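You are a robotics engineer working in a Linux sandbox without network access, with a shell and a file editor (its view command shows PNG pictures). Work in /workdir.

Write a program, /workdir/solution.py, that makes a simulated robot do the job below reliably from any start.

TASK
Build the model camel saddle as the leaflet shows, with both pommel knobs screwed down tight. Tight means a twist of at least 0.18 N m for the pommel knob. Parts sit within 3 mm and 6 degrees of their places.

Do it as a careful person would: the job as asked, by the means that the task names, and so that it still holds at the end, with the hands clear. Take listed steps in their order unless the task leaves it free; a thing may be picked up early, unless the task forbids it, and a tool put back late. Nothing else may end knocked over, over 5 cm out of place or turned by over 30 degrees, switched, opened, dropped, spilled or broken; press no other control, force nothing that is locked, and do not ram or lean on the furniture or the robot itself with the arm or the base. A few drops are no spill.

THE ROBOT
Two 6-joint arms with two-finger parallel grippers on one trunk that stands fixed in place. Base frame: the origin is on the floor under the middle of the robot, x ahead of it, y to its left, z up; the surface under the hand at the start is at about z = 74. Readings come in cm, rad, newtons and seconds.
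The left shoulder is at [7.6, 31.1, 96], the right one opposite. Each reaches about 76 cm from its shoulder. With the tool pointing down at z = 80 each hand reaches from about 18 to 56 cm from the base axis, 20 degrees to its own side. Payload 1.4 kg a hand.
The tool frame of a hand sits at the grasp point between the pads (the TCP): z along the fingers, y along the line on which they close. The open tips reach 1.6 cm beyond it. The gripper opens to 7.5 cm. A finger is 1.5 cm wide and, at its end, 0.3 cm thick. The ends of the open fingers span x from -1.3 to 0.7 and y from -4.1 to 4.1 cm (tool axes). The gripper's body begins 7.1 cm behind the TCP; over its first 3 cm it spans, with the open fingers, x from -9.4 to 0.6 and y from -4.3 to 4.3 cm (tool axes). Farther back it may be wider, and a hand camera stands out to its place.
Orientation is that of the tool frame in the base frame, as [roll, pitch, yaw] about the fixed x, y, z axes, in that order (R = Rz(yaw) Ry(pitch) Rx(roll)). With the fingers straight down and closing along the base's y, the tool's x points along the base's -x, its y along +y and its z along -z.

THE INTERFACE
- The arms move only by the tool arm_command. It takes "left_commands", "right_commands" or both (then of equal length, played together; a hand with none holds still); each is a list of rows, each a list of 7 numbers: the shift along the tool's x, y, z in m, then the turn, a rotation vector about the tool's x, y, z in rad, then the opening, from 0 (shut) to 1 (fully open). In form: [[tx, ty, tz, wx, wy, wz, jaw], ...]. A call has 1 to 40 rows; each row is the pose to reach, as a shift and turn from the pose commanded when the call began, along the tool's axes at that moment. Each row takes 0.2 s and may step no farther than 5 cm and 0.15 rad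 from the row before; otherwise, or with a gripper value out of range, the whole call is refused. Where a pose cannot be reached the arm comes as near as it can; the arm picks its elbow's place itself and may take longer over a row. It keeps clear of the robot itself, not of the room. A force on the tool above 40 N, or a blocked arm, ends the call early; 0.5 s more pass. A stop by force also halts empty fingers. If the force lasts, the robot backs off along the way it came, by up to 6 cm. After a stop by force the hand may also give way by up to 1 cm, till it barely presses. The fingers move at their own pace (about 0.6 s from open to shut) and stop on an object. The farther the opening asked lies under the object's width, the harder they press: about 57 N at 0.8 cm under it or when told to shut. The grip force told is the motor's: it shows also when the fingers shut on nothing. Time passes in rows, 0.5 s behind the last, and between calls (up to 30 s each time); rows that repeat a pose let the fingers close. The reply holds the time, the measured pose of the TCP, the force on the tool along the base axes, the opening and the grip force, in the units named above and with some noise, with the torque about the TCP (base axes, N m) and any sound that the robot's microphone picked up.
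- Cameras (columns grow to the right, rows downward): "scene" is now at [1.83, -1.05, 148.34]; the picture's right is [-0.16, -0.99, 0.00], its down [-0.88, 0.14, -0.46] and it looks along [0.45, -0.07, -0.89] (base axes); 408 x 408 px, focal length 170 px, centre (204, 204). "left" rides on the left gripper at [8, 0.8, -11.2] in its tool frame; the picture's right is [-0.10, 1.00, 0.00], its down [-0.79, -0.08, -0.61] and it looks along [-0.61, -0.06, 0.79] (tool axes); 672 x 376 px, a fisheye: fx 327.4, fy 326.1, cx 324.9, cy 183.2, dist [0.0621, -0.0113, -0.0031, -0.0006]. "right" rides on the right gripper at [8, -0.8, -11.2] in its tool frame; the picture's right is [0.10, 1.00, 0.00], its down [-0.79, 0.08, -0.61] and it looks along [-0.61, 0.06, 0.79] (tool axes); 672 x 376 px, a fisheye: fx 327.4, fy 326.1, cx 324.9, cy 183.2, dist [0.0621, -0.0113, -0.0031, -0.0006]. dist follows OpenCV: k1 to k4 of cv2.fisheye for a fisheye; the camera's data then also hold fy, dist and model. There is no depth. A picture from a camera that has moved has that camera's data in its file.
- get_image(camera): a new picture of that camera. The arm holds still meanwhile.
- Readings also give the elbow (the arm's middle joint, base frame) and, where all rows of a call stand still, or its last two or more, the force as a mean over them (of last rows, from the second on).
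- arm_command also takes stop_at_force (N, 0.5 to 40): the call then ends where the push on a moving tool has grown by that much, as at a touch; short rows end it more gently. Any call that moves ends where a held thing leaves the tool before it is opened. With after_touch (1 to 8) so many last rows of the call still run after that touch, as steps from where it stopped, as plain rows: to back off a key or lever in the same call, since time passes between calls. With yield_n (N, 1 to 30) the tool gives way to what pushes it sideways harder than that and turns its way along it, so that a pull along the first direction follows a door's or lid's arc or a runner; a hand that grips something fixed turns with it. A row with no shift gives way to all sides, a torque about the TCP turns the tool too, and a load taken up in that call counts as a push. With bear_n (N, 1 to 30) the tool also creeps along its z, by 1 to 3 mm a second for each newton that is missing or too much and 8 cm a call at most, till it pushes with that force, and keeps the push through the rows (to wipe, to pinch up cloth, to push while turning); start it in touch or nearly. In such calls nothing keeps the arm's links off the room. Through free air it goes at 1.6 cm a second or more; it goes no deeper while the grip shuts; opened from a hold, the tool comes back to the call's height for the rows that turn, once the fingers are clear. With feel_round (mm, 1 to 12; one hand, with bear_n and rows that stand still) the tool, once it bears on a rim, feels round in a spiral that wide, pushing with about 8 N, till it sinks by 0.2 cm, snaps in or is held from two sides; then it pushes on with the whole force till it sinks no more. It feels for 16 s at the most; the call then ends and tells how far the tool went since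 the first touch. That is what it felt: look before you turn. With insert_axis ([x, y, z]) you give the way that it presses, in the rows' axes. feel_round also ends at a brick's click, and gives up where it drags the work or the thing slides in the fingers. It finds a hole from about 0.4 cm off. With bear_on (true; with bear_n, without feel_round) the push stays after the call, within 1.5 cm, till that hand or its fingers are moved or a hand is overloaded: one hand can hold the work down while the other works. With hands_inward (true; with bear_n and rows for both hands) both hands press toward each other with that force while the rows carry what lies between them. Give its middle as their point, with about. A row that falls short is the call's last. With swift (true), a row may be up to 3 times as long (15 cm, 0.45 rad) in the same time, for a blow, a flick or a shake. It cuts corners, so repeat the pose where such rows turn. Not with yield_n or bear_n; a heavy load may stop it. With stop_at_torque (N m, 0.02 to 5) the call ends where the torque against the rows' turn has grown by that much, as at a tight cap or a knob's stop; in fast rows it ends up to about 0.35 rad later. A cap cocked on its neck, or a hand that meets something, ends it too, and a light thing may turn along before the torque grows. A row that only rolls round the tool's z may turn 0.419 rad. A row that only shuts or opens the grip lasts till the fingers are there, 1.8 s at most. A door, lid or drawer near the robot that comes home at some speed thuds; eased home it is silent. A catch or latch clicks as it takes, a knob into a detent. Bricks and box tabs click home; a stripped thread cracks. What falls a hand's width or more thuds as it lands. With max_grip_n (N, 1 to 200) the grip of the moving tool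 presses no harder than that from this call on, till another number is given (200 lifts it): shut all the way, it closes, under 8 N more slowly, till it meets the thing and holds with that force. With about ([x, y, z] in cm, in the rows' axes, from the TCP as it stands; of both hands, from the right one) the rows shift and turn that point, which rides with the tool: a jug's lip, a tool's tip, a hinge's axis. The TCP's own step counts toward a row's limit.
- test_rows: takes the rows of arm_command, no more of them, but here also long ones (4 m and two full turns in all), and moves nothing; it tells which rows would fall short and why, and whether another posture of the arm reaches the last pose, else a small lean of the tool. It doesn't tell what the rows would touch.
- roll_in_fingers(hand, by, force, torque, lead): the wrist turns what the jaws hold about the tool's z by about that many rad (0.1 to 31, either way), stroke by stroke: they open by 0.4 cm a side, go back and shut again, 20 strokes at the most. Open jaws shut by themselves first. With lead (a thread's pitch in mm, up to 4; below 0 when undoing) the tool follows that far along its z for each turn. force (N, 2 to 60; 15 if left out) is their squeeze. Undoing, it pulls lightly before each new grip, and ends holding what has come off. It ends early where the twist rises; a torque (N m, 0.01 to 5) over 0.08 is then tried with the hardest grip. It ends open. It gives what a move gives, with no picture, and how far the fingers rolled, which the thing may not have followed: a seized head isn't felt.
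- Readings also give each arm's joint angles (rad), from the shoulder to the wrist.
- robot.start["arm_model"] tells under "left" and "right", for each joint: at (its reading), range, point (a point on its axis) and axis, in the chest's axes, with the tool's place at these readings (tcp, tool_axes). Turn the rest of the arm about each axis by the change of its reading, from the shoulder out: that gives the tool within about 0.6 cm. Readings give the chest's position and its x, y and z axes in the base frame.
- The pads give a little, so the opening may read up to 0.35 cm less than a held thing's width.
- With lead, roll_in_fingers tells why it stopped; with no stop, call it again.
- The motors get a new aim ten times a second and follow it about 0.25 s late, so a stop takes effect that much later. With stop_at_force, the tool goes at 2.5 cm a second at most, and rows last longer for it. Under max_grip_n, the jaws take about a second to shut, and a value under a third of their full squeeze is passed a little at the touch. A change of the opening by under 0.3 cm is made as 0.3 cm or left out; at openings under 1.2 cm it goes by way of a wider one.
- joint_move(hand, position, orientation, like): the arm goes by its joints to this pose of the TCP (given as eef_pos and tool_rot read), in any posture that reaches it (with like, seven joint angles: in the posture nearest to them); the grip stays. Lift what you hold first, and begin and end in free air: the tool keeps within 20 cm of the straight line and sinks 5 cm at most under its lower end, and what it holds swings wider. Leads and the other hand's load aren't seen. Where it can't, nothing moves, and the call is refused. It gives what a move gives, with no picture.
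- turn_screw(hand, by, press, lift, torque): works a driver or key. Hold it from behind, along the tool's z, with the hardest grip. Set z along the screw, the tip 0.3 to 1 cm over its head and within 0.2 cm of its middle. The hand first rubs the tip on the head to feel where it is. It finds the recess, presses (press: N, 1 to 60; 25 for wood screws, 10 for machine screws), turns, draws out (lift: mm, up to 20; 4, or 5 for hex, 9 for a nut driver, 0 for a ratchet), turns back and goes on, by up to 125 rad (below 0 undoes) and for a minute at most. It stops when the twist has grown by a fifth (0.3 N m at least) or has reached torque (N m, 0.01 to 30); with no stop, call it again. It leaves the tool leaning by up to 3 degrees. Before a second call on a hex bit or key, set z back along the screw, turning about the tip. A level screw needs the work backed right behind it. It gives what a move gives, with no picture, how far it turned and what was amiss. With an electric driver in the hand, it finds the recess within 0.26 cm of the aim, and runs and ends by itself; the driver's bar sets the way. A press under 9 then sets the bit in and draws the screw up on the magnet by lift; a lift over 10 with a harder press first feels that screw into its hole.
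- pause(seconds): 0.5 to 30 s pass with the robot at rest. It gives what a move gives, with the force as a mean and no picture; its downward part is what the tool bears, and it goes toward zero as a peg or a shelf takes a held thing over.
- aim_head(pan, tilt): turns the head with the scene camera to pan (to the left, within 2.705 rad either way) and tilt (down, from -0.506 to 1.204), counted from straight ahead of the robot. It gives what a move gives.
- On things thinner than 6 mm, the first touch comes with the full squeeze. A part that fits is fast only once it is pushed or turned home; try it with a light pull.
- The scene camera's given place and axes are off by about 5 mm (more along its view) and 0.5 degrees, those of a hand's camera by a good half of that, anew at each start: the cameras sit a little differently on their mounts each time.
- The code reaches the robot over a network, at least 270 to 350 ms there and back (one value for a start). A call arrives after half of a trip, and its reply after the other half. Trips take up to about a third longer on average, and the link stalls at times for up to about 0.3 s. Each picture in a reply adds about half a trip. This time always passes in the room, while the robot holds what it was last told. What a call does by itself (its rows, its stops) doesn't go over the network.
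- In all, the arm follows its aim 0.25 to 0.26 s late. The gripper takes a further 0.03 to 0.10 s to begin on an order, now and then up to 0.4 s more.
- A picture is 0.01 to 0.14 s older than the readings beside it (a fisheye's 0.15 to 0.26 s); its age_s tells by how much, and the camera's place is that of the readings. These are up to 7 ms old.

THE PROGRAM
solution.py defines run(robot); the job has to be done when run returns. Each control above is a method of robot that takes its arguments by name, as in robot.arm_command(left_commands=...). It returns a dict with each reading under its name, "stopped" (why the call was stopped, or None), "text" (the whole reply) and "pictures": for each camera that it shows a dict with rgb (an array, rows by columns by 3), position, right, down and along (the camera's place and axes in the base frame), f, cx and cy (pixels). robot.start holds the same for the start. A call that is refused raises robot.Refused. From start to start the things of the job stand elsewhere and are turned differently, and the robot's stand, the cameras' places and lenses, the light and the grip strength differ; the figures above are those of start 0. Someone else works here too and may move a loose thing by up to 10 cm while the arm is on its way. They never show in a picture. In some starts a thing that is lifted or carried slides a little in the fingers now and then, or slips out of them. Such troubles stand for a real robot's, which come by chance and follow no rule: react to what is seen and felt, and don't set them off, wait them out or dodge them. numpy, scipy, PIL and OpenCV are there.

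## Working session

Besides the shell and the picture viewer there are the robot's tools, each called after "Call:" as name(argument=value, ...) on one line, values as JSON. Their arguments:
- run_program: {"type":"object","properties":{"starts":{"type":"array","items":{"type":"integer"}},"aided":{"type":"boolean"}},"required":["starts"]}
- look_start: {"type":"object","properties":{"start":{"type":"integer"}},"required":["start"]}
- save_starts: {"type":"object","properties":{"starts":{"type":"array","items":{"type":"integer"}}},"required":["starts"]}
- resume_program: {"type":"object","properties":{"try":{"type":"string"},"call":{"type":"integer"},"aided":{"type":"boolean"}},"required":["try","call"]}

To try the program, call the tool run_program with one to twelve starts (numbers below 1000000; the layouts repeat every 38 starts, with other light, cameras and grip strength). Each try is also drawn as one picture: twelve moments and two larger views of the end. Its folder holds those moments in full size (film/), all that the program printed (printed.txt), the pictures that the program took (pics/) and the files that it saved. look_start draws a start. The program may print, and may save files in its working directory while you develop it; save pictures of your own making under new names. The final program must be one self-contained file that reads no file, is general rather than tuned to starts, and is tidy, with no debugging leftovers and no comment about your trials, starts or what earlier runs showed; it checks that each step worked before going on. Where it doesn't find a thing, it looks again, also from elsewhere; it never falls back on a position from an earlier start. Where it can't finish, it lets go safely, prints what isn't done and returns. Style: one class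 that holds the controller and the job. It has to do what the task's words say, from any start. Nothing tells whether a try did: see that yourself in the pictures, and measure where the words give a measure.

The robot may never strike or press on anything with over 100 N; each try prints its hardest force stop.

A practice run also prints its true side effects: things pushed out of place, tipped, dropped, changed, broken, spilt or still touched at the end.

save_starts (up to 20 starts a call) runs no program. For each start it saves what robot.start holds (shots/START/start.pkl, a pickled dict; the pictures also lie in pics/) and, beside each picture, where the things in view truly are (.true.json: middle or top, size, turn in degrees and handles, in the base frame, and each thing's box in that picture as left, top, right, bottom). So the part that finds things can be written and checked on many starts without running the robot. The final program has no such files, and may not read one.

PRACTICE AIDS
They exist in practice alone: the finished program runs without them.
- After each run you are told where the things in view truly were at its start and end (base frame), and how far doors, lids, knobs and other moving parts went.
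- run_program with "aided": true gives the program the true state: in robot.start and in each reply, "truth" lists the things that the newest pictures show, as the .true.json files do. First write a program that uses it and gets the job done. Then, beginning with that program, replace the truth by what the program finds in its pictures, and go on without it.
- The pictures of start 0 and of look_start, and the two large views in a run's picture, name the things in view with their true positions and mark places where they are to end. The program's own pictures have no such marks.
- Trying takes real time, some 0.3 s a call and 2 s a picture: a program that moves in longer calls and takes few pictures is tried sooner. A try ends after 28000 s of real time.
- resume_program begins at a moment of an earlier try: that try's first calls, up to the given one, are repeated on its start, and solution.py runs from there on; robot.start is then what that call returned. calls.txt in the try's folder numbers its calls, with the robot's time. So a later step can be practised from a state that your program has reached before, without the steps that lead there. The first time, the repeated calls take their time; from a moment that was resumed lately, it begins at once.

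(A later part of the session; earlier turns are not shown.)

```bash
cd /workdir && sed -n 420,800p src/7_job.py
```

```text
        raise RuntimeError("not found: " + ", ".join(thing.kind.name for thing in self.missing()))

    # ------------------------------------------------------------ planning

    def reach_cost(self, arm, tools, rise, least=MIN_SLACK):
        """For tool poses with a straight way up by `rise`: 0 with joints to spare, infinite out of reach."""
        low, high = (self.as_read(arm, raised(tools, height), 1) for height in (-0.3, rise))
        joints = joints_of(arm.side, high)
        spare = np.minimum(slack(joints), slack(joints_of(arm.side, low)))
        x, z = (low[..., axis, :3] @ HAND_MARKS.T + low[..., axis, 3:] for axis in (0, 2))
        spare *= np.maximum(x - BEAM_FRONT, z - BEAM_TOP).min(-1) > 0.85
        costs = 20 * np.maximum(0.33 - spare, 0) ** 2 + 30 * np.maximum(0.12 - spare, 0) + 0.1 * np.abs(joints[..., 5])
        return np.where(spare > least, costs, np.inf)

    def best_turn(self, arm, hand, tools, costs, rise, cloud, limit=np.inf, least=MIN_ROOM):
        """Adds the cost of narrow room to that of the tool poses: (the lowest cost under the limit, its index)."""
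        best = (np.inf, None)
        for i in np.argsort(costs):
            room, cost = 1.5, costs[i]
            for height in np.linspace(0, rise, int(rise / 2) + 2):
                if cost < limit:
                    tool = raised(tools[i], height)
                    room = clearance(links_of(arm.side, joints_of(arm.side, tool))[0], tool, hand, cloud, room)
                    cost = costs[i] + (1.5 - room) ** 2 + 8 * max(0.55 - room, 0) if room > least else np.inf
            if cost < limit:
                best, limit = (cost, i), cost
        return best

    def reach_costs(self, arm, sort, source, target, turns=slice(None)):
        """For one or many poses, by grasp: its own cost, and by turn those of taking at source and of giving at target."""
        fitting = any(np.allclose(target[..., 2, 3] - TABLE, slot[2, 3], atol=0.1) for slot in sort.slots)
        costs = self.turning_cost(arm, target)[..., None] if fitting and sort is KNOB else sort.costs
        rise = sort.rise if fitting else 2.5
        first = self.reach_cost(arm, source[..., None, None, :, :] @ sort.takes[:costs.shape[-1], turns], PICK_RISE)
        second = self.reach_cost(arm, target[..., None, None, :, :] @ sort.gives[:costs.shape[-1], turns], rise)
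        if fitting:
            second += sort.awkward[:costs.shape[-1], turns]
        return Record(own=costs, first=first, second=second, rise=rise, least=costs + first.min(-1) + second.min(-1))

    def rough_cost(self, sort, source, target):
        """By reach alone, for one or many poses: how hard it is to take a thing from source to target."""
        turns = slice(None, None, 2 if sort.round else 1)
        return np.min([self.reach_costs(arm, sort, source, target, turns).least.min(-1) for arm in self.arms], 0)

    def plan(self, thing, source, target):
        """The best arm and grasp to take a thing from source to target; NO_PLAN if there is none."""
        sort, cloud = thing.kind, self.cloud(self.group(thing))
        here, there = (cloud[norm(cloud[:, :2] - T[:2, 3], axis=1) < 38] for T in (source, target))
        best = NO_PLAN
        for arm in self.arms:
            reach = self.reach_costs(arm, sort, source, target)
            chance = self.random.random(len(reach.own)) * max(self.troubles - 1, 0)
            for i in () if arm.load else np.argsort(reach.least + chance):
                takes, gives, cost = sort.takes[i], sort.gives[i], reach.own[i] + chance[i]
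                if reach.least[i] + chance[i] >= best.cost:
                    break
                first, j = self.best_turn(arm, sort.hand, source @ takes, reach.first[i], PICK_RISE, here, best.cost - cost)
                if j is not None:
                    cost += first
                    second, k = self.best_turn(arm, sort.hand, target @ gives, reach.second[i], reach.rise, there, best.cost - cost)
                    if k is not None:
                        best = Record(cost=cost + second, arm=arm, thing=thing, take=takes[j], hold=gives[j],
                                      target=target @ gives[k] @ inv(gives[j]))
        return best

    def routes(self, start, goal):
        """Corner lists from start to goal: the straight way, then ever longer detours, mostly upward."""
        routes = []
        for size in np.linspace(0.1, 1, 120):
            corners = [end + size * (self.random.normal(0, 0.22, 6) + [0, -0.6 * self.random.random(), 0, 0, 0, 0])
                       for end in (start, goal)]
            if self.random.random() < 0.4:
                corners = [np.mean(corners, 0)]
            if slack(np.array(corners)).min() > 0.1:
                routes.append([start, *corners, goal])
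        return [[start, goal]] + sorted(routes, key=lambda r: norm(np.diff(r, axis=0) * [2, 2, 2, 1, 1, 0.5], axis=1).sum())

    def room(self, arm, joints, hand, cloud, enough):
        """The tool's place at these readings, and the arm's distance from the cloud."""
        links, R = links_of(arm.side, joints)
        read = pose(links[2] + R @ HAND, R)
        tool = read @ self.error_at(arm, read)
        return tool[:3, 3], clearance(links, tool, hand, cloud, enough)

    def room_now(self, arm):
        return self.room(arm, self.joints(arm), self.hand(arm), self.cloud(self.carried(arm)), 5)[1]

    def travel(self, arm, goal):
        """Takes the arm to the joint angles by a way that keeps clear of everything known."""
        other = self.arms[arm.side > 0]
        start, hand = self.joints(arm), self.hand(arm)
        cloud = np.vstack([self.cloud(self.carried(arm)), arm_cloud(other.side, self.joints(other), self.hand(other))])
        ends = [self.room(arm, joints, hand, cloud, 5) for joints in (start, goal)]
        if ends[1][1] < 0 or slack(goal) < 0:
            raise RuntimeError("the hand's goal is blocked or out of reach")

        def free(joints, margin):
            place, room = self.room(arm, joints, hand, cloud, margin)
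            return room >= min(margin, *(least - 0.2 + 0.05 * margin * norm(place - end) for end, least in ends))

        routes = self.routes(start, goal)
        for margin in (5, 2.5, 1.2):
            for corners in routes:
                if all(free(joints, margin) for joints in corners[1:-1]) and all(
                        free(joints, margin) for joints in self.random.permutation(joint_path(arm.side, corners, 1.5, 0.1))):
                    return self.send(arm, joint_path(arm.side, corners, 3, 0.1) + [goal, goal])
        raise RuntimeError("there is no free way for the arm")

    def parked(self, arm):
        return norm(self.joints(arm) - PARKED * [arm.side, 1, 1, 1, 1, 1]) < 0.2

    def park(self, arm):
        if not self.parked(arm):
            self.travel(arm, PARKED * [arm.side, 1, 1, 1, 1, 1])

    def approach(self, arm, thing, goal):
        """Brings the hand to goal(), near the thing, after a look at it from a safe distance."""
        self.park(self.arms[arm.side > 0])
        hand, cloud = self.hand(arm), self.cloud(self.carried(arm))
        back = unit(goal()[:3, 0] * [1, 1, 0])
        stands = []
        for up in (0, 2, 4, 6):
            for away in (-3, 0, 3, 6, 9):
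                joints = self.joints(arm, pose(up * UP + away * back) @ goal())
                if slack(joints) > 0.03:
                    stands.append((self.room(arm, joints, hand, cloud, 4)[1] + 0.1 * up - 0.12 * abs(away - 3), joints))
        if not stands:
            raise RuntimeError(f"the {thing.kind.name} is out of reach")
        self.travel(arm, max(stands, key=lambda stand: stand[0])[1])
        for other in self.standing():
            other.doubt = max(other.doubt, 0.3)
        view = self.look(arm, thing, search=2.5)
        for other in self.standing():
            if other.seen is False:
                self.spot(view, other, ASTRAY)
        if arm.load:
            self.measure_hold(view)
        self.travel(arm, self.joints(arm, goal()))
        return self.look(arm, thing, search=1.5)

    # ------------------------------------------------------------ handling

    def come_down(self, arm, thing, goal, heights, within, lever=0.0):
        """Goes down by steps over goal(), which follows the thing as it is seen.

        Joints that keep their direction lag steadily, so each step makes up for the miss of the last.
        At the end the point `lever` under the tool is within the given distance of its line.
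        """
        for i, height in enumerate([*heights, *[heights[-1]] * 4]):
            self.glide(arm, raised(goal(), height), 0.5)
            view = self.look(arm, thing)
            if arm.load and i < len(heights):
                self.measure_hold(view)
            point = goal()[:3, 3] + (height - lever) * UP
            miss = apply(self.tool(arm) @ inv(raised(goal(), height)), point) - point
            if i >= len(heights) - 1 and norm(miss * [1, 1, 0.4]) + 4 * gap(self.tool(arm), goal())[1] < within:
                break

    def reach_round(self, arm, thing, take):
        """Brings the open fingers round a thing, with the tool at `take` in its axes."""
        self.set_jaw(arm, thing.kind.opening)
        self.approach(arm, thing, lambda: raised(thing.T @ take, PICK_RISE))
        self.come_down(arm, thing, lambda: thing.T @ take, (PICK_RISE - 0.7, 1.2, 0.4, 0), 0.15)

    def shut_on(self, arm, thing, lean=0.0):
        """Fingers that lean to the thing press gently, so that they do not tip what it stands in."""
        self.set_jaw(arm, 0, GENTLE if lean else FIRM)
        if not -0.4 < arm.width - thing.kind.width < 0.4 + 2 * lean:
            if thing is not arm.load:
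                self.root(thing).lost = ASTRAY
            raise RuntimeError(f"the fingers missed the {thing.kind.name}")

    def pick(self, plan, slot=None, errand=None):
        """Lifts a thing, which is then to be fitted in the slot, or to be stood at the pose `errand`."""
        arm, thing, lean = plan.arm, plan.thing, round(gap(plan.take, plan.hold)[1], 2)
        self.reach_round(arm, thing, plan.take)
        self.shut_on(arm, thing, lean)
        slip = untwist(inv(plan.take) @ inv(thing.T) @ self.tool(arm)) * [1, 0, 1, 0, 1, thing.kind is ARCH]
        if thing.base:
            thing.home = (thing.base, inv(thing.base.T) @ thing.T)
        arm.load, arm.slot, arm.errand, thing.base = thing, slot, errand, None
        arm.hold = arm.taken = inv(plan.hold @ twist(slip))
        arm.grade, arm.lean, arm.troubles_before = 1.6, lean, self.troubles
        self.move(arm, raised(self.tool(arm), PICK_RISE), 0.7)
        if lean:
            self.shut_on(arm, thing)
        self.measure_hold(self.hand_view(arm))

    def let_go(self, arm, base, rise):
        thing = arm.load
        self.follow_loads()
        arm.load, thing.base = None, base
        self.set_jaw(arm, thing.kind.opening)
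        self.move(arm, raised(self.tool(arm), rise))

    def set_down(self, arm, target):
        """Stands the load on the table."""
        thing = arm.load
        self.travel(arm, self.joints(arm, raised(target @ inv(arm.hold), 2.5)))
        view = self.hand_view(arm)
        self.match(view, self.standing(), 1.5)
        self.measure_hold(view)
        self.move(arm, raised(target @ inv(arm.hold), 0.8))
        self.glide(arm, raised(target @ inv(arm.hold), -0.4), 0.25, touch=True)
        self.let_go(arm, None, PICK_RISE)
        self.shift(thing, target)
        thing.doubt, thing.home = 0.6, None
        self.look(arm, thing, search=1.5)

    def insert(self, arm, base, local):
        """Fits the load at the pose `local` in the axes of `base`."""
        thing, sort = arm.load, arm.load.kind
        aside = np.zeros(3)

        def goal():
            return base.T @ local @ pose(aside) @ inv(arm.hold)

        def lower(height, step):
            """Goes down and tells how high above its seat the load has stayed."""
            self.glide(arm, raised(goal(), height), step, touch=True)
            self.measure_hold(self.look(arm, base))
            return (self.tool(arm) @ arm.hold - base.T @ local)[2, 3]

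        def enters():
            if sort is KNOB:
                self.glide(arm, raised(goal(), THREAD - 0.4), 0.15, touch=True)
                return (self.tool(arm) - goal())[2, 3] < THREAD + 0.12 or self.thread_holds(arm, base)
            return lower(sort.entry - 1.3, 0.2) < sort.entry - 0.6 and any(lower(-0.6, 0.3) < 0.45 for _ in range(2))

        if sort is KNOB:
            local = local @ pose(R=rz(self.widest_sweep(arm, goal())[0]))
        self.measure_hold(self.approach(arm, base, lambda: raised(goal(), sort.rise)))
        for aside in TRIES:
            self.come_down(arm, base, goal, sort.entry + np.array([1.8, 1.1, 0.65, 0.3]), 0.13, inv(arm.hold)[2, 3])
            if enters():
                break
            self.move(arm, raised(self.tool(arm), goal()[2, 3] + sort.rise - self.tool(arm)[2, 3]), 0.7)
        else:
            raise RuntimeError(f"the {sort.name} does not go in")
        if sort is KNOB:
            arm.load, thing.base, thing.T = None, self.frame, raised(base.T @ local, THREAD)
            return self.screw(arm, thing, inv(arm.hold))
        self.let_go(arm, self.root(base), PICK_RISE + 1)
        thing.T = base.T @ local
        self.check_seat(self.look(arm, base), thing)

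    def check_seat(self, view, thing):
        """A part that stands proud of its seat counts as loose again."""
        fit = fit_one(view, thing.kind.form, thing.T, freedom(0.03, 0.03, 0.5, 0, 0, 0), self.bodies([thing]), (12, 6, 3, 2))
        self.last_fit = fit
        if fit.share > 0.4 and (fit.poses[0] - thing.T)[2, 3] > 0.45:
            thing.T, thing.base = fit.poses[0], None
            raise RuntimeError(f"the {thing.kind.name} is not seated")

    def post_under(self, T):
        return min((part for part in self.group(self.frame) if part.kind is ARCH), key=lambda arch: norm((arch.T - T)[:2, 3]))

    def reach_with_load(self, arm, target, rise):
        """The load's pose for the best way to bring it, as it is held, to the target; None if there is no way."""
        sort = arm.load.kind
        cloud = self.cloud(self.carried(arm))
        tools = target @ sort.turns @ inv(arm.taken)
        give = self.best_turn(arm, sort.hand, tools, self.reach_cost(arm, tools, rise, 0.02), rise, cloud, least=0.0)[1]
        return None if give is None else target @ sort.turns[give]

    def deliver(self, arm):
        """Fits the load in its slot, or else in the other. Where that is not wanted or not possible, puts it away."""
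        sort = arm.load.kind
        slots = [] if arm.errand is not None else sorted(self.free_slots(sort), key=lambda slot: slot is not arm.slot)
        if sort is KNOB:
            slots = [slot for slot in slots if self.sweeps(arm, self.frame.T @ slot @ UPRIGHT)[1].max() > 0.7]
        options = (self.reach_with_load(arm, self.frame.T @ slot, sort.rise) for slot in slots)
        target = next((target for target in options if target is not None), None)
        if target is None or self.troubles > arm.troubles_before + 2:
            self.troubles += arm.errand is None
            return self.put_away(arm)
        base = self.post_under(target) if sort.round else self.frame
        local = inv(base.T) @ target
        if sort.round:
            local = pose(local[2, 3] * UP, rz(heading(local)))
        self.insert(arm, base, local)

    def free_spots(self, thing, near):
        """Poses on the table with room round the thing, those nearest to a point first."""
        cloud, hull = self.cloud(self.group(thing)), thing.kind.form.hull
        if self.site is not None and thing is not self.frame:
            cloud = np.vstack([cloud, apply(self.site, FRAME.form.cloud)])
        spots = [pose(spot, rz(angle)) for spot in table_grid(4, (24, 54), (-44, 45))
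                 for angle in ((0,) if thing.kind.round else rad([0, 45, 90, 135]))]
        for spot in sorted(spots, key=lambda T: norm(T[:3, 3] - near)):
            if depth_in(self.table, apply(spot, hull.corners)).min() > 2 and depth_in(hull, apply(inv(spot), cloud)).max() < -4:
                yield spot

    def put_away(self, arm):
        """Puts the load back in its rack, or stands it on the table: where its errand says, or else nearby."""
        thing = arm.load
        if thing.home and arm.errand is None:
            rack, local = thing.home
            target = self.reach_with_load(arm, rack.T @ local, PICK_RISE)
            return self.insert(arm, rack, local if target is None else inv(rack.T) @ target)
        wanted = [] if arm.errand is None or self.troubles > arm.troubles_before + 1 else [arm.errand]
        for spot in chain(wanted, self.free_spots(thing, (thing.T if arm.errand is None else arm.errand)[:3, 3])):
            target = self.reach_with_load(arm, spot, 2.5)
            if target is not None:
                return self.set_down(arm, target)
        raise RuntimeError(f"there is no room to put the {thing.kind.name} down")

    def lay_down(self, arm):
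        """The last resort for a load: lowers it onto whatever is under it and lets go."""
        for _ in range(8):
            self.glide(arm, raised(self.tool(arm), min(0.3 - self.room_now(arm), 0)), 0.7, touch=True)
        self.let_go(arm, None, PICK_RISE)

    # ------------------------------------------------------------ screwing

    def sweeps(self, arm, T):
        """For turns of the tool from T about the upright through it: how far it could then go on clockwise."""
        turns = -np.arange(64) * np.pi / 32
        place = [*T[:2, 3], TABLE + KNOB_SEAT + UPRIGHT[2, 3]]
        tools = pose(place) @ poses_of(0, turns[:, None] * UP) @ pose(R=T[:3, :3])
        cloud = self.cloud(self.carried(arm) + self.group(self.frame))
        joints = self.joints(arm, tools)
        free = np.isfinite(self.reach_cost(arm, tools, KNOB.rise, 0.0)) & (slack(joints) > MIN_SLACK)
        free[free] = [self.room(arm, angles, KNOB.hand, cloud, 2)[1] > 1 for angles in joints[free]]
        return turns, np.array([np.argmin(np.roll(free, -i)) - 1 for i in range(64)]) * np.pi / 32

    def widest_sweep(self, arm, T):
        turns, lengths = self.sweeps(arm, T)
        if lengths.max() < 0.6:
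            raise RuntimeError("the hand has no room to turn the knob")
        return turns[lengths.argmax()], lengths.max()

    def thread_holds(self, arm, post):
        """Tells by a light, short pull whether the knob has taken the thread: the post and its collar then come along."""
        before = self.tool(arm)
        self.glide(arm, raised(before, 0.8), 0.2, touch=True)
        view, rise = self.hand_view(arm), (self.tool(arm) - before)[2, 3]
        parts = [part for part in self.group(self.frame) if norm((part.T - post.T)[:2, 3]) < 2]
        span = freedom(0.05, 0.05, 0.1, 0, 0, 0)
        stayed, lifted = (fit_edges(view, [(part.kind.form, raised(part.T, height), adjoint(inv(part.T) @ post.T) @ span)
                                           for part in parts], 0 * span, self.bodies(parts), (4, 3, 2)) for height in (0, rise))
        self.last_fit = (stayed, lifted, rise)
        if lifted.share > stayed.share:
            self.glide(arm, raised(before, -0.3), 0.2, touch=True)
        return lifted.share > stayed.share

    def turning_cost(self, arm, T):
        """For one or many poses of a knob on its stud: how short the strokes there would be."""
        free = np.isfinite(self.reach_cost(arm, T[..., None, :, :] @ KNOB.gives[0], PICK_RISE)).sum(-1)
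        return np.where(free >= 5, 0.25 * (10 - free), np.inf)

    def stroke(self, arm, start, axis, idle, careful):
        """Turns the gripped knob clockwise about the point `axis` till it is tight or the wrist can go no farther.

        The hand presses down, so that the frame does not turn along. `idle` collects the torques of the free thread.
        Returns the angle turned and the twist reached.
        """
        length = self.sweeps(arm, start)[1][0]
        angle = torque = 0.0
        while angle < length and torque < TIGHT:
            step = 0.1 if careful or torque > 0.08 else 0.4
            angles = np.minimum(angle + step * np.array([0, 0.2, 0.4, 0.6, 0.8, 1, 1, 1]), length)
            press = 0.6 + 3 * max(torque, 0.15 * careful)
            path = pose(axis - press * UP) @ poses_of(0, -angles[:, None] * UP) @ pose(-axis) @ start
            readings = [self.send(arm, self.joints(arm, path), touch=True)[arm.name + "_torque"][2]]
            usual = np.median(idle[:60])
            if readings[0] - usual > 0.05:
                readings += [self.robot.pause(seconds=0.5)[arm.name + "_torque"][2] for _ in range(3)]
            angle, torque = angles[-1], np.mean(readings) - usual
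            careful &= angle < 0.5
            idle.append(readings[0])
        return angle, torque

    def screw(self, arm, knob, take):
        """Screws down the knob, gripped on its stud with the tool at `take`, till a fresh grip finds it tight at once."""
        idle, total, torque = [0.0, 0.03, 0.06], 0.0, 0.0
        while total < 2 * THREAD / LEAD * 2 * np.pi:
            was_tight = torque >= TIGHT
            angle, torque = self.stroke(arm, knob.T @ take, knob.T[:3, 3], idle, torque > 0.08)
            total += max(angle, 0.5)
            knob.T[2, 3] = max(knob.T[2, 3] - angle * LEAD / (2 * np.pi), self.frame.T[2, 3] + KNOB_SEAT)
```

```bash
cd /workdir && sed -n 800,1100p src/7_job.py
```

```text
            knob.T[2, 3] = max(knob.T[2, 3] - angle * LEAD / (2 * np.pi), self.frame.T[2, 3] + KNOB_SEAT)
            knob.tight = was_tight and torque >= TIGHT and angle < 0.45
            self.glide(arm, raised(self.tool(arm), -0.1), touch=True)
            self.set_jaw(arm, KNOB.opening)
            if knob.tight:
                return self.move(arm, raised(self.tool(arm), PICK_RISE))
            take = pose(R=rz(heading(inv(knob.T) @ self.tool(arm) @ pose(R=DOWN)))) @ UPRIGHT
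            back = wrap(self.widest_sweep(arm, knob.T @ take)[0] - np.pi + 0.5) + np.pi - 0.5
            turns = np.linspace(0, back, int(abs(back) / 0.09) + 2)
            self.send(arm, self.joints(arm, knob.T @ poses_of(0, turns[:, None] * UP) @ take))
            take = pose(R=rz(back)) @ take
            self.look(arm, knob, search=1.0)
            self.come_down(arm, knob, lambda: knob.T @ take, (0,), 0.15)
            self.shut_on(arm, knob)
        raise RuntimeError("the knob does not get tight")

    def screw_on(self, knob):
        """Takes up the work on a knob that is on its stud but not yet tight."""
        take = UPRIGHT
        arm = max(self.arms, key=lambda arm: self.sweeps(arm, knob.T @ take)[1].max())
        take = pose(R=rz(self.widest_sweep(arm, knob.T @ take)[0])) @ take
        self.reach_round(arm, knob, take)
        self.shut_on(arm, knob)
        self.screw(arm, knob, take)

    # ------------------------------------------------------------ the frame's place

    def free_slots(self, sort):
        fitted = [thing for thing in self.group(self.frame) if thing.kind is sort]
        return [slot for slot in sort.slots if all(norm((self.frame.T @ slot - thing.T)[:3, 3]) > 3 for thing in fitted)]

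    def loose(self, sort):
        return [thing for thing in self.things if thing.kind is sort and self.root(thing) is not self.frame]

    @contextmanager
    def in_thought(self):
        """Things that are rearranged within are put back afterwards."""
        saved = [(thing.T, thing.base) for thing in self.things]
        yield
        for thing, (T, base) in zip(self.things, saved):
            thing.T, thing.base = T, base

    def ways(self, sort):
        """For each loose part and free slot: the plan to bring it straight there, and the cost of that or of a detour."""
        for thing in self.loose(sort):
            for slot in self.free_slots(sort):
                target = self.frame.T @ slot
                plan = self.plan(thing, thing.T, target)
                cost = plan.cost
                if cost > regrip_cost(sort):
                    ends = [min(self.plan(thing, T, T).cost, HOPELESS) for T in (thing.T, target)]
                    cost = min(cost, regrip_cost(sort) + ends[0] / 2 + ends[1])
                yield Record(cost=min(cost, 2 * HOPELESS), thing=thing, slot=slot, plan=plan)

    def best_way(self, sort):
        """The way to bring a part after which the other one of its sort follows best; `total` is the cost of both."""
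        best = None
        for way in sorted(self.ways(sort), key=cost_of):
            if not best or way.cost + 0.3 < best.total:
                with self.in_thought():
                    way.thing.T, way.thing.base = self.frame.T @ way.slot, self.frame
                    way.total = way.cost + min((other.cost for other in self.ways(sort)), default=0)
                if not best or way.total < best.total - 0.1:
                    best = way
        return best

    def room_at(self, sites, thing):
        """How far a thing is from the saddle on each of the sites."""
        cloud = apply(thing.T, thing.kind.form.cloud[::3])
        return np.array([-depth_in(FOOTPRINT, apply(inv(site), cloud)).max() for site in sites])

    def movable(self):
        return [thing for thing in self.standing() if thing.kind in STEPS]

    def moves_to_site(self):
        """Plays through, in thought, how small parts are cleared off the site and the frame is stood there: the plans."""
        plans = []
        if apart(self.site, self.frame.T) > 2.5:
            for thing in [thing for thing in self.movable() if self.room_at([self.site], thing)[0] < 2] + [self.frame]:
                spots = [self.site] if thing is self.frame else islice(self.free_spots(thing, thing.T[:3, 3]), 10)
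                plans.append(min((self.plan(thing, thing.T, spot) for spot in spots), key=cost_of, default=NO_PLAN))
                if plans[-1] is not NO_PLAN:
                    self.shift(thing, plans[-1].target)
        return plans

    def rehearse(self, site, enough):
        """The cost of the whole job with the frame at the site, added up till it is `enough`."""
        self.site = site
        with self.in_thought():
            total = sum(DETOUR + plan.cost / 2 for plan in self.moves_to_site())
            for sort in STEPS:
                if total < enough:
                    total += self.best_way(sort).total
                    for thing, slot in zip(self.loose(sort), self.free_slots(sort)):
                        thing.T, thing.base = self.frame.T @ slot, self.frame
        return total

    def sites(self):
        """Places for the frame, unlike each other, those first that promise most by reach and room."""
        sites = np.array([pose([x, y, TABLE], rz(rad(angle))) for x in np.arange(29, 58, 2.5)
                          for y in range(-27, 28, 3) for angle in range(0, 180, 15)])
        corners = sites[:, None, :3, :3] @ FOOTPRINT.corners[..., None] + sites[:, None, :3, 3:]
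        sites = sites[(depth_in(self.table, corners[..., 0]).min(1) > 1) & (corners[..., 0, 0].min(1) > BEAM_FRONT + 3)]
        costs = np.zeros(len(sites))
        for thing in self.things:
            if thing is not self.frame and not thing.base:
                rooms = self.room_at(sites, thing)
                costs += np.where(rooms > 2, 0.25 * np.maximum(7 - rooms, 0), 2 * DETOUR if thing.kind in STEPS else np.inf)
        sites, costs = sites[costs < np.inf], costs[costs < np.inf]
        costs += self.rough_cost(FRAME, self.frame.T, sites) / 2
        for sort in STEPS:
            things, slots = self.loose(sort), self.free_slots(sort)
            table = np.full((len(things), len(slots), len(sites)), HOPELESS)
            for j, slot in enumerate(slots):
                regrip = regrip_cost(sort) + self.rough_cost(sort, sites @ slot, sites @ slot)
                for i, thing in enumerate(things):
                    table[i, j] = np.minimum(table[i, j], np.minimum(self.rough_cost(sort, thing.T, sites @ slot), regrip))
            costs += np.minimum(table.trace(), table[::-1].trace())
        while np.isfinite(costs).any():
            site = sites[costs.argmin()]
            yield site
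            costs[apart(sites, site) < 4.5] = np.inf

    def choose_site(self):
        """Settles where the saddle is built: where the frame stands, or where the arms reach it better."""
        best, least = self.frame.T, self.rehearse(self.frame.T, np.inf)
        for i, site in enumerate(islice(self.sites(), 40)):
            if i >= 12 and least < HOPELESS:
                break
            cost = self.rehearse(site, least)
            if cost < least:
                best, least = site, cost
        self.site = best

    # ------------------------------------------------------------ the job

    def detour(self, thing, target, least):
        """The best plan to stand a part on a handier spot on its way to the target, if both legs cost under `least`."""
        best, spots = NO_PLAN, np.array(list(self.free_spots(thing, thing.T[:3, 3])))
        if len(spots):
            extra = regrip_cost(thing.kind) - DETOUR / 2 + norm((spots - thing.T)[:, :2, 3], axis=1) / 80
            rough = extra + self.rough_cost(thing.kind, thing.T, spots) / 2 + self.rough_cost(thing.kind, spots, target)
            for i in np.argsort(rough):
                if rough[i] < least:
                    plan = self.plan(thing, thing.T, spots[i])
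                    cost = extra[i] + plan.cost / 2 + self.plan(thing, spots[i], target).cost
                    if cost < least:
                        best, least = plan, cost
        return best

    def draw_out(self, seat):
        """Draws a seat that lies too near the robot to be gripped outward, with one finger in one of its holes."""
        tools, cloud = seat.T @ HOOKS, self.cloud([seat])
        options = [(*self.best_turn(arm, SEAT.hand, tools, self.reach_cost(arm, tools, PICK_RISE), PICK_RISE, cloud), arm)
                   for arm in self.arms]
        _, index, arm = min(options, key=lambda option: option[0])
        if index is None:
            raise RuntimeError("no finger gets to the seat")
        self.reach_round(arm, seat, HOOKS[index])
        seat.lost = ASTRAY
        self.set_jaw(arm, 3)
        self.glide(arm, pose([3.5, 0, 0]) @ self.tool(arm), 0.3, touch=True)
        self.retreat(arm)

    def fetch(self, sort):
        """Picks up the next part, to fit it or to stand it on a handier spot first."""
        way = self.best_way(sort)
        if way.cost < way.plan.cost:
            plan = self.detour(way.thing, self.frame.T @ way.slot, way.plan.cost)
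            if plan is not NO_PLAN:
                return self.pick(plan, errand=plan.target)
        if way.plan is NO_PLAN:
            raise RuntimeError(f"no arm can bring the {sort.name}")
        return self.pick(way.plan, slot=way.slot)

    def undone(self):
        """What is still to do, in the leaflet's order."""
        knobs = [part for part in self.group(self.frame) if part.kind is KNOB and not part.tight]
        return [f"fit the {sort.name}" for sort in STEPS for _ in self.free_slots(sort)] + ["tighten the knob"] * len(knobs)

    def work(self):
        """Does whatever comes next."""
        if self.missing():
            return self.survey()
        for arm in self.arms:
            if arm.load:
                return self.deliver(arm)
        for seat in self.loose(SEAT):
            if seat.T[0, 3] < BEAM_FRONT + 8 and self.plan(seat, seat.T, seat.T) is NO_PLAN:
                return self.draw_out(seat)
        fitted = self.group(self.frame)[1:]
        for part in fitted:
            if part.kind is KNOB and not part.tight:
                return self.screw_on(part)
        if not fitted:
            if self.site is None:
                self.choose_site()
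            with self.in_thought():
                plans = self.moves_to_site()
            if NO_PLAN in plans:
                self.site = None
                raise RuntimeError("the frame cannot be brought to its site")
            if plans:
                return self.pick(plans[0], errand=plans[0].target)
        return self.fetch(next(sort for sort in STEPS if self.free_slots(sort)))

    def retreat(self, arm):
        """After a trouble: notes if the load has slipped out, lets go of all but a load, and rises clear."""
        thing = arm.load
        if thing and arm.width < thing.kind.width - 0.6:
            self.follow_loads()
            arm.load = None
            if thing.home:
                thing.base, thing.T = thing.home[0], thing.home[0].T @ thing.home[1]
            else:
                thing.T, thing.lost = pose([*thing.T[:2, 3], TABLE], rz(heading(thing.T))), ASTRAY
        if not arm.load and arm.jaw == 0 and arm.width > 0.3:
            self.set_jaw(arm, arm.width + 2.4)
        for _ in range(4):
            goal = raised(self.tool(arm), 2.5)
            if self.room_now(arm) >= 5 or slack(self.joints(arm, goal)) < 0:
                break
            self.glide(arm, goal, 0.7)

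    def attempt(self, action, *arguments):
        """Tells whether the action went well; if not, the arms draw back."""
        try:
            action(*arguments)
            return True
        except (RuntimeError, self.robot.Refused) as trouble:
            print("trouble:", trouble)
            self.troubles += 1
        if action != self.retreat:
            self.note(self.robot.pause(seconds=1))
            for arm in self.arms:
                self.attempt(self.retreat, arm)
        return False

    def build(self):
        fewest = len(self.undone())
        for _ in range(120):
            if not self.undone() or self.troubles > MOST_TROUBLES:
                break
            self.attempt(self.work)
            if len(self.undone()) < fewest:
                fewest, self.troubles = len(self.undone()), 0
        for arm in self.arms:
            for action in (self.put_away, self.put_away, self.put_away, self.lay_down):
                if arm.load:
                    self.attempt(action, arm)
            for _ in range(3):
                self.attempt(self.park, arm)
        print("not done: " + ", ".join(self.undone()) if self.undone() else "The saddle is built and both knobs are tight.")


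def run(robot):
    SaddleBuilder(robot).build()
```

```bash
cd /workdir && cat src/3_parts.py src/4_cam.py src/5_fit.py
```

```text
# ---------------------------------------------------------------- the things


def frame_shape():
    rails = [box([0, 6 * s, 1.2], [24.98, 3.26, 2.4], 0.2) for s in BOTH]
    bars = [box([11 * s, 0, 0.7], [1.85, 10, 1.4], 0.15) for s in BOTH]
    mortises = [edge for i in BOTH for j in BOTH for x, length, width in ((8.8, 1.38, 1.8), (5.0, 1.74, 1.0))
                for edge in rim_of_hole(rectangle(i * x, j * 6.0, 2.4, length, width))]
    return shape(rails + bars, mortises)


def lattice_shape():
    bars = [box([0, 0, 6.69], [13.58, 1.28, 1.14]), box([0, 0, 1.9], [13.54, 1.28, 0.8])]
    sticks = [rod([3.05 * s - 2.42 * t, 0, 2.35], [3.05 * s + 2.42 * t, 0, 6.17], 0.31) for s in BOTH for t in BOTH]
    return shape(bars + sticks, hidden=[box([5 * s, 0, 0.75], [1.6, 0.9, 1.5]) for s in BOTH])


def arch_shape():
    outlines = ([(4.84, 1.5), (7.16, 1.5), (7.16, 6.73), (4.84, 6.46), (4.84, 5.96)],
                [(4.84, 5.96), (7.16, 6.73), (2.6, 11.28), (0, 11.28), (0, 9.0)])
    legs = [solid([(0.865 * t, s * y, z) for y, z in outline for t in BOTH]) for outline in outlines for s in BOTH]
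    post = [lathe([(0.78, 11.2), (0.78, 15.0)]), lathe([(0.3, 14.9), (0.3, 16.35), (0.18, 16.55)])]
    return shape(legs + post, hidden=[box([0, 6 * s, 0.75], [1.3, 1.75, 1.5]) for s in BOTH])


def seat_shape():
    half = [(10.78, 0), (10.78, 1.69), (9.78, 2.69), (8.8, 2.69), (7.8, 2.69), (6.8, 2.69), (6.8, 0)]
    outer = half + [(x, -y) for x, y in half[5:0:-1]]
    inner = ring(0.93, 0, (8.8, 0), 12)[:, :2]
    ends = [solid([(s * x, y, z) for x, y in (outer[k - 1], outer[k], inner[k - 1], inner[k]) for z in (0, 1.02)])
            for k in range(12) for s in BOTH]
    diamond = np.array([[1, 0, 0], [0, 0.92, 0], [-1, 0, 0], [0, -0.92, 0]])
    pattern = [edge for x in 2.62 * np.arange(-2, 3) for loop in (0.71 * diamond, 1.29 * diamond[::-1])
               for edge in rim_of_hole(loop + [x, 0, 2.7])]
    return shape(ends + [box([0, 0, 0.51], [13.6, 5.38, 1.02]), box([0, 0, 1.65], [13.03, 5.13, 2], 0.45)], pattern)


def grasps(spots, pitches, yaws=(0,), leans=(0,)):
    """(cost, tool on taking, tool when holding) in the thing's axes, for spots (x, y, z, cost) and angles in degrees.

    The pitch is forward, about the closing line. A lean is sideways: the thing follows it once it is lifted.
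    """
    return [(spot[3] + abs(pitch) / 100 + (pitch / 50) ** 2 + abs(yaw) / 80 + abs(lean) / 10,
             *(pose(spot[:3], rx(rad(angle)) @ rz(rad(yaw)) @ ry(-rad(pitch)) @ DOWN) for angle in (lean, 0)))
            for spot, pitch, yaw, lean in product(spots, pitches, yaws, leans)]


def kind(name, form, hue, turns=2, holds=(), width=0.0, entry=0.0, rise=0.0):
    """A kind of thing.

    `hue`: how red and how yellow it is (None for white); `turns`: the count of its poses that look alike;
    `width`: the jaws' opening on it; `entry`: the depth of its fit; `rise`: the height it is fitted from.
    """
    opening = min(width + 2.4, FULL_OPENING)
    turns = np.array([pose(R=rz(2 * np.pi * i / turns)) for i in range(turns)])
    holds = sorted(holds, key=lambda hold: hold[0])
    takes, gives = (np.array([turns @ hold[i] for hold in holds]) for i in (1, 2))
    return Record(name=name, form=form, hue=hue, turns=turns, round=len(turns) > 2, entry=entry, rise=rise,
                  costs=np.array([hold[0] for hold in holds]), takes=takes, gives=gives,
                  awkward=np.zeros(gives.shape[:2]), slots=[],
                  width=width, opening=opening, hand=hand_solids(opening))


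FRAME = kind("frame", frame_shape(), (0.27, 0.09), width=3.2,
             holds=grasps([(x, 6 * s, 2.0, abs(x) / 8) for x in (0, -3, 3, -6) for s in BOTH], (-20, 0, 20, 35, 45)))
LATTICE = kind("side lattice", lattice_shape(), (0.22, 0.08), width=1.22, entry=1.5, rise=3.6,
               holds=grasps([(x, 0, 6.7, abs(x + 1.5) / 5) for x in (-1.5, 0, -3.5, -5.3, 2)], range(-20, 61, 10))
               + grasps([(-1.5, 0, 6.7, 1.2), (-5.3, 0, 6.7, 1.6)], (0, 20, 40), leans=(-22, -15, -8, 8, 15, 22)))
ARCH = kind("arch", arch_shape(), (0.2, 0.3), width=1.56, entry=1.5, rise=3.6,
            holds=grasps([(0, 0, 13.4, 0)], (-15, 0, 15, 30, 45, 55, 63, 70, 77), (0, -30, 30, -55, 55)))
SEAT = kind("seat", seat_shape(), (0.36, -0.04), width=5.3, entry=3.75, rise=6.3,
            holds=grasps([(x, 0, 1.95, abs(x + 3) / 5) for x in (-3, -4.8, -1, 1, 4)], range(-20, 51, 10)))
ROUND_GRASPS = (grasps([(0, 0, 2.3, 0)], (-35, -20, 0, 15, 30, 45, 55)) + grasps([(0, 0, 3.1, 1)], (-20, 0))
                + grasps([(-0.8, 0, 3.0, 1)], (46, 49, 53, 58)))
COLLAR = kind("collar", shape([lathe([(1.05, 0), (1.14, 0.1), (1.16, 2.88), (1.06, 3.0)], np.pi)], spacing=0.2),
              (0.17, 0.47), turns=16, width=2.25, entry=2.5, rise=5.05, holds=ROUND_GRASPS)
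KNOB = kind("knob", shape([lathe([(1.13, 0), (1.13, 1.63)]),
                           lathe([(1.55, 1.53), (1.67, 1.8), (1.67, 2.76), (0.99, 3.14)], rad(80))]),
            (0.2, 0.15), turns=16, width=3.3, entry=1.05, rise=3.2, holds=ROUND_GRASPS)
ARCH_RACK = kind("arch rack", shape([box([0, 0, 1.32], [11, 15.92, 2.64], 0.16)]), (0.07, -0.04))
LATTICE_RACK = kind("lattice rack", shape([box([0, 0, 1.28], [14.94, 9.96, 2.56])]), (0.07, -0.04))
LEAFLET = kind("leaflet", shape([solid([(21.05 * s, y + t, z) for s in BOTH for t in (0, 0.3)
                                        for y, z in ((-9.5, 0.5), (5.25, 26.55))])], spacing=0.7), None, turns=1)
LEAFLET.form.dark = False
UPRIGHT = KNOB.gives[0, 0]
HOOKS = np.array([half_turn @ pose([8.8 * i - 0.15, 3.85 * j, 1.9], DOWN)
                  for half_turn, i, j in product(SEAT.turns, BOTH, BOTH)])

# Costs of fitting, by grasp and turn: a hand that is pitched far or faces outward looks over the frame.
SEAT.awkward += 20 * np.maximum(SEAT.gives[..., 2, 2] + 0.85, 0)
ARCH.awkward += 6 * np.maximum(ARCH.gives[..., 0, 2] / ARCH.gives[..., 2, 2] - 0.3, 0)
ARCH.awkward[(ARCH.awkward > 1.3) | (ARCH.gives[..., 2, 2] > -0.5)] = np.inf

# Where parts stand in the axes of what carries them.
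RACKS = [(ARCH_RACK, ARCH, [pose([3.2 * s, 0, 1.1]) for s in BOTH]),
         (LATTICE_RACK, LATTICE, [pose([0, 3.0 * s, 1.1]) for s in BOTH])]
KNOB_SEAT = 16.4
LATTICE.slots = [pose([0, 6 * s, 0.9]) for s in BOTH]
ARCH.slots = [half_turn @ pose([-8.8, 0, 0.9]) for half_turn in ARCH.turns]
SEAT.slots = [pose([0, 0, 12.2])]
COLLAR.slots = [pose([8.8 * s, 0, 13.4]) for s in BOTH]
KNOB.slots = [pose([8.8 * s, 0, KNOB_SEAT]) for s in BOTH]
STEPS = (LATTICE, ARCH, SEAT, COLLAR, KNOB)
# ---------------------------------------------------------------- pictures

GREY = np.float32([0.1, 0.25, 0.65])


def make_view(picture):
    """A picture with its lens and its stated camera pose."""
    axes = np.array([picture["right"], picture["down"], picture["along"]], float).T
    rgb = np.ascontiguousarray(picture["rgb"])
    focal = np.array([picture["f"], picture.get("fy", picture["f"])], float)
    bend = np.array(picture["dist"], float) if picture.get("model") == "fisheye" else None
    return Record(rgb=rgb, colours=rgb.astype(np.float32), focal=focal, bend=bend,
                  centre=np.array([picture["cx"], picture["cy"]], float), size=np.array(rgb.shape[1::-1]),
                  T=pose(picture["position"], Rotation.from_matrix(axes).as_matrix()), blind=None, table=None)


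def bent(angle, k):
    a2 = angle * angle
    return angle * (1 + a2 * (k[0] + a2 * (k[1] + a2 * (k[2] + a2 * k[3]))))


def project(view, points):
    """Pixels of points given in the camera's axes."""
    if view.bend is None:
        return points[..., :2] / np.maximum(points[..., 2:], 1e-3) * view.focal + view.centre
    r = np.maximum(norm(points[..., :2], axis=-1, keepdims=True), 1e-9)
    angle = np.minimum(np.arctan2(r, points[..., 2:]), 1.3)
    return points[..., :2] / r * bent(angle, view.bend) * view.focal + view.centre


def rays_of(view, pixels):
    """Unit rays, in the camera's axes, through the pixels."""
    xy = (np.asarray(pixels, float) - view.centre) / view.focal
    if view.bend is None:
        return unit(np.concatenate([xy, np.ones_like(xy[..., :1])], -1))
    r = np.maximum(norm(xy, axis=-1, keepdims=True), 1e-9)
    table = np.linspace(0, 1.3, 400)
    angle = np.interp(r, bent(table, view.bend), table)
    return np.concatenate([xy / r * np.sin(angle), np.cos(angle)], -1)


def usable(view, pixels, border=3):
    inside = ((pixels > border) & (pixels < view.size - 1 - border)).all(-1)
    if view.blind is not None:
        at = np.clip(np.rint(pixels), 0, view.size - 1).astype(int)
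        inside &= ~view.blind[at[..., 1], at[..., 0]]
    return inside


def over_table(view, points, margin=0.0):
    """Which of the points have the table behind them."""
    eye = view.T[:3, 3]
    ends = eye + (points - eye) * (TABLE - eye[2]) / np.minimum(points[:, 2:] - eye[2], -0.1)
    return depth_in(view.table, ends) > margin if view.table else True


def lookup(image, pixels):
    count = pixels.size // 2
    grid = np.resize(pixels.astype(np.float32), (count // 512 + 1, 512, 2))
    values = cv2.remap(image, grid, None, cv2.INTER_LINEAR, borderMode=cv2.BORDER_REPLICATE)
    return values.reshape(-1, *image.shape[2:])[:count].reshape(pixels.shape[:-1] + image.shape[2:])


def visible_edges(view, form, T, others=(), most=500):
    """The edge points of a shape that the view shows.

    The normals point away from the shape or onto a top face; `sign` is 1 where that side has to be the brighter one.
    """
    eye = view.T[:3, 3]
    to_eye = unit(apply(inv(T), eye) - form.P)
    f1, f2 = (form.N1 * to_eye).sum(1), (form.N2 * to_eye).sum(1)
    outline = (f1 > 0) != (f2 > 0)
    index = np.flatnonzero(outline | (form.kind > 0) & (f1 > 0.08) & (f2 > 0.08) | (form.kind == 2) & (f1 > 0.08))
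    to_camera = inv(view.T) @ T
    pixels = project(view, apply(to_camera, form.P[index]))
    index = index[usable(view, pixels)]
    index = index[np.linspace(0, len(index), min(len(index), 2 * most), endpoint=False).astype(int)]
    out = unit(np.cross(form.along[index], to_eye[index]))
    out *= np.sign((out * (form.N1[index] + form.N2[index])).sum(1, keepdims=True) + 1e-9)
    N1, N2 = form.N1[index], form.N2[index]
    lit = (form.kind[index] == 2) | ~outline[index] & (np.maximum(N1[:, 2], N2[:, 2]) > 0.9)
    out[lit] = -np.where(N1[:, 2:] > 0.9, N2, N1)[lit]
    bodies = [(form, T), *others]
    lifted = form.P[index] + 0.03 * unit(N1 + N2) + 0.03 * out * outline[index, None]
    hit = first_hit(eye, apply(T, lifted), bodies)
    seen = hit > 0.998
    index, out, lit, hit = index[seen], out[seen], lit[seen], hit[seen]
    P = form.P[index]
    sign = (lit | outline[index] & np.isinf(hit) & form.dark & over_table(view, apply(T, P))).astype(float)
    pixels = project(view, apply(to_camera, P))
    step = (project(view, apply(to_camera, P + 0.01 * form.along[index])) - pixels) * 100
    normal = unit(step[:, ::-1] * [1, -1])
    side = ((project(view, apply(to_camera, P + 0.01 * out)) - pixels) * normal).sum(1, keepdims=True)
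    weight = np.clip(norm(step, axis=1) * form.length[index] / 4, 0, 1)
    weight *= np.where(sign > 0, 1.0, np.where(outline[index], 0.6, 0.4))
    return Record(index=index, P=P, pixels=pixels, normal=normal * np.sign(side + 1e-12), sign=sign, weight=weight)


def edge_candidates(view, edges, reach):
    """Up to four steps of colour along each edge point's normal: their offsets and strengths (0 to 1)."""
    offsets = np.arange(-reach - 1.5, reach + 2)
    across = edges.normal[:, None, None] * offsets[None, :, None, None]
    along = (edges.normal[:, ::-1] * [1, -1])[:, None, None] * np.array([-1.5, 0, 1.5])[None, None, :, None]
    profile = lookup(view.colours, edges.pixels[:, None, None] + across + along).mean(2)
    change = np.diff(profile, axis=1)
    steep = norm(change, axis=2)
    steep *= (edges.sign[:, None] == 0) | (change @ GREY > 0)
    levels = np.log(profile + 25)
    contrast = norm(levels[:, 3:] - levels[:, :-3], axis=2) / np.sqrt(3)
    left, mid, right = steep[:, :-2], steep[:, 1:-1], steep[:, 2:]
    peak = np.where((mid >= left) & (mid > right), contrast, 0)
    place = offsets[1:-2] + 0.5 + 0.5 * (right - left) / np.maximum(2 * mid - left - right, 1e-6)
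    best = np.argsort(-peak, axis=1)[:, :4]
    place, peak = np.take_along_axis(place, best, 1), np.take_along_axis(peak, best, 1)
    place[peak == 0] = 0
    peak *= usable(view, edges.pixels[:, None] + edges.normal[:, None] * place[..., None])
    return place, peak ** 2 / (peak ** 2 + 0.12 ** 2)


def covered(view, pieces, margin):
    """The pixels that show one of the (solid, pose in the camera's axes) or lie within the margin of one."""
    mask = np.zeros(view.rgb.shape[:2], np.uint8)
    for piece, T in pieces:
        points = apply(T, np.vstack([np.linspace(a, b, 6) for a, b, *_ in piece.edges]))
        points = points[points[:, 2] > 0.5]
        if len(points):
            cv2.fillConvexPoly(mask, cv2.convexHull(np.int32(project(view, points) + 0.5)), 1)
    return cv2.dilate(mask, np.ones((2 * margin + 1,) * 2, np.uint8)) > 0


def hidden_by_hand(view, mount, width):
    """The pixels of a hand camera that the fingers and the palm cover."""
    back = inv(mount)
    pieces = [(piece, back @ T) for piece in FINGER.solids for T in finger_poses(width)]
    pieces += [(box([-4, 0, -7.9], [11.2, width + 3.6, 1.4]), back), (box([-4, 0, -9.2], [10, 7, 2.8]), back)]
    return covered(view, pieces, 3)


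def hidden_by_robot(view, arms):
    """The pixels of the scene camera that the beam and the (side, joints) arms cover."""
    pieces = [(piece, np.eye(4)) for piece in BEAM.solids]
    for side, joints in arms:
        spine = np.vstack([shoulder_of(side), links_of(side, joints)[0]])
        pieces += [(rod(a, b, 5), np.eye(4)) for a, b in zip(spine, spine[1:])]
        pieces += [(piece, tool_of(side, joints)) for piece in HAND_BODY + FINGER.solids]
    return covered(view, [(piece, inv(view.T) @ T) for piece, T in pieces], 2)
def freedom(*sigmas):
    """Columns that span a body's possible shifts and turns, in its own axes, one sigma each."""
    return np.diag(sigmas)[:, np.array(sigmas) > 0]


def adjoint(T):
    """Carries a small shift and turn from the axes of T to the axes that T is given in."""
    R, p = T[:3, :3], T[:3, 3]
    return np.block([[R, np.cross(p, R.T).T], [np.zeros((3, 3)), R]])


def fit_edges(view, movers, camera, others=(), reaches=(8, 4, 2), start=0.0):
    """Moves bodies and camera till the bodies' edges lie on those in the picture.

    A mover is (shape, pose, span). A span, like `camera`, turns the common state (one sigma a unit)
    into a shift and turn in the body's own axes. Returns the state, its covariance, the poses,
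    and for each mover the amount of edge in view and the amount found, by direction.
    """
    spans = [mover[2] for mover in movers] + [camera]
    origins = [mover[1] for mover in movers] + [view.T]
    state = np.zeros(camera.shape[1]) + start
    view = Record(**vars(view))

    def placed():
        return [T @ twist(span @ state) for T, span in zip(origins, spans)]

    for reach in reaches:
        *poses, view.T = placed()
        bodies = [(mover[0], T) for mover, T in zip(movers, poses)]
        found = {}
        for i, (form, T) in enumerate(bodies):
            edges = visible_edges(view, form, T, bodies[:i] + bodies[i + 1:] + list(others))
            if len(edges.P):
                found[i] = (edges, *edge_candidates(view, edges, reach))
        for width in np.geomspace(reach * 0.6, max(reach * 0.25, 0.7), 4):
            *poses, view.T = placed()
            H, g = np.eye(len(state)), -state
            hits, amounts = np.zeros((2, len(movers), 2, 2))
            for i, (edges, place, strength) in found.items():
                to_camera = inv(view.T) @ poses[i]
                X = apply(to_camera, edges.P)
                pixels = project(view, X)
                slope = ((project(view, X + 0.01 * np.eye(3)[:, None]) - pixels) * edges.normal).sum(-1).T * 100
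                miss = place - ((pixels - edges.pixels) * edges.normal).sum(1, keepdims=True)
                belief = strength * np.exp(-0.5 * (miss / width) ** 2)
                weight = belief / (belief.sum(1, keepdims=True) + 0.15) * edges.weight[:, None] / (2 * width) ** 2
                own = slope @ to_camera[:3, :3]
                J = np.c_[own, np.cross(edges.P, own)] @ spans[i] - np.c_[slope, np.cross(X, slope)] @ camera
                H += J.T @ (J * weight.sum(1, keepdims=True))
                g = g + J.T @ (weight * miss).sum(1)
                facing = edges.normal * np.sqrt(edges.weight)[:, None]
                amounts[i] = facing.T @ facing
                miss /= np.maximum(0.06 * view.focal[0] / norm(X, axis=1, keepdims=True), 1)
                hits[i] = facing.T @ (facing * (strength * np.exp(-0.5 * miss ** 2)).max(1, keepdims=True))
            state += np.linalg.solve(H, g)
    *poses, eye = placed()
    return Record(state=state, spread=inv(H), cost=state @ state, poses=poses, camera=eye, hits=hits, amounts=amounts,
                  **vars(tally(hits, amounts)))


def tally(hits, amounts):
    """The amount of edge in view and the share of it that was found, in all and in the worst direction."""
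    hits, amounts = hits.sum(0), amounts.sum(0) + 1e-6 * np.eye(2)
    return Record(amount=amounts.trace(), share=hits.trace() / amounts.trace(),
                  worst=np.linalg.eigvals(inv(amounts) @ hits).real.min())


def grade_of(fit):
    return fit.share + fit.worst - fit.cost / 120


def fit_one(view, form, T, span, others=(), reaches=(8, 4, 2)):
    """Fits one body while the camera stays."""
    return fit_edges(view, [(form, T, span)], 0 * span, others, reaches)


def scan_edges(view, bodies, shifts, blur, others=()):
    """For each shift of the bodies, how well their outline runs along steps of brightness in the picture."""
    seen = [visible_edges(view, *body, bodies[:i] + bodies[i + 1:] + list(others), most=60)
            for i, body in enumerate(bodies)]
    points = np.vstack([apply(T, edges.P) for (_, T), edges in zip(bodies, seen)])
    normal, sign, weight = (np.concatenate([getattr(edges, name) for edges in seen])
                            for name in ("normal", "sign", "weight"))
    if not weight.any():
        return np.zeros(len(shifts))
    grey = cv2.GaussianBlur(np.log(view.colours @ GREY + 25), (0, 0), blur)
    slopes = np.dstack(np.gradient(grey)[::-1]) * 2.5 * np.hypot(blur, 0.8)
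    pixels = project(view, apply(inv(view.T), points + shifts[:, None]))
    step = (lookup(slopes, pixels) * normal).sum(-1)
    step = np.where(sign > 0, step, 0.6 * np.abs(step))
    return np.where(usable(view, pixels), step / (np.abs(step) + 0.25), 0.15) @ weight / weight.sum()


def search_edges(view, bodies, main, span, turns=(0.0,), others=(), keep=3):
    """The likeliest motions of the bodies within a shift of `span` and the turns about the main one."""
    middle = bodies[main][1][:3, 3]
    per_pixel = norm(view.T[:3, 3] - middle) / view.focal[0]
    step = max(span / 10, 1.2 * per_pixel)
    line = np.arange(-int(span / step), int(span / step) + 1) * step
    shifts = np.array(list(product(line, line))) @ axes_across(UP + unit(view.T[:3, 3] - middle))
    spins = [pose(middle, rz(angle)) @ pose(-middle) for angle in turns]
    scores = np.array([scan_edges(view, [(form, spin @ T) for form, T in bodies], shifts, 0.6 * step / per_pixel, others)
                       for spin in spins])
    best = []
    for _ in range(keep):
        i, j = np.unravel_index(scores.argmax(), scores.shape)
        best.append(pose(shifts[j]) @ spins[i])
        scores[max(i - 1, 0):i + 2, norm(shifts - shifts[j], axis=1) < 2.5 * step] = -np.inf
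    return best


def state_for(view, mover, camera, motion):
    """The smallest state that shows the mover as if it had made the motion."""
    _, T, span = mover
    relative = span - adjoint(inv(T) @ view.T) @ camera
    across = axes_across(apply(inv(T), view.T[:3, 3]))
    rows = np.block([[across, np.zeros((2, 3))], [np.zeros(3), T[2, :3]]])
    return np.linalg.pinv(rows @ relative) @ rows @ untwist(inv(T) @ motion @ T)
```

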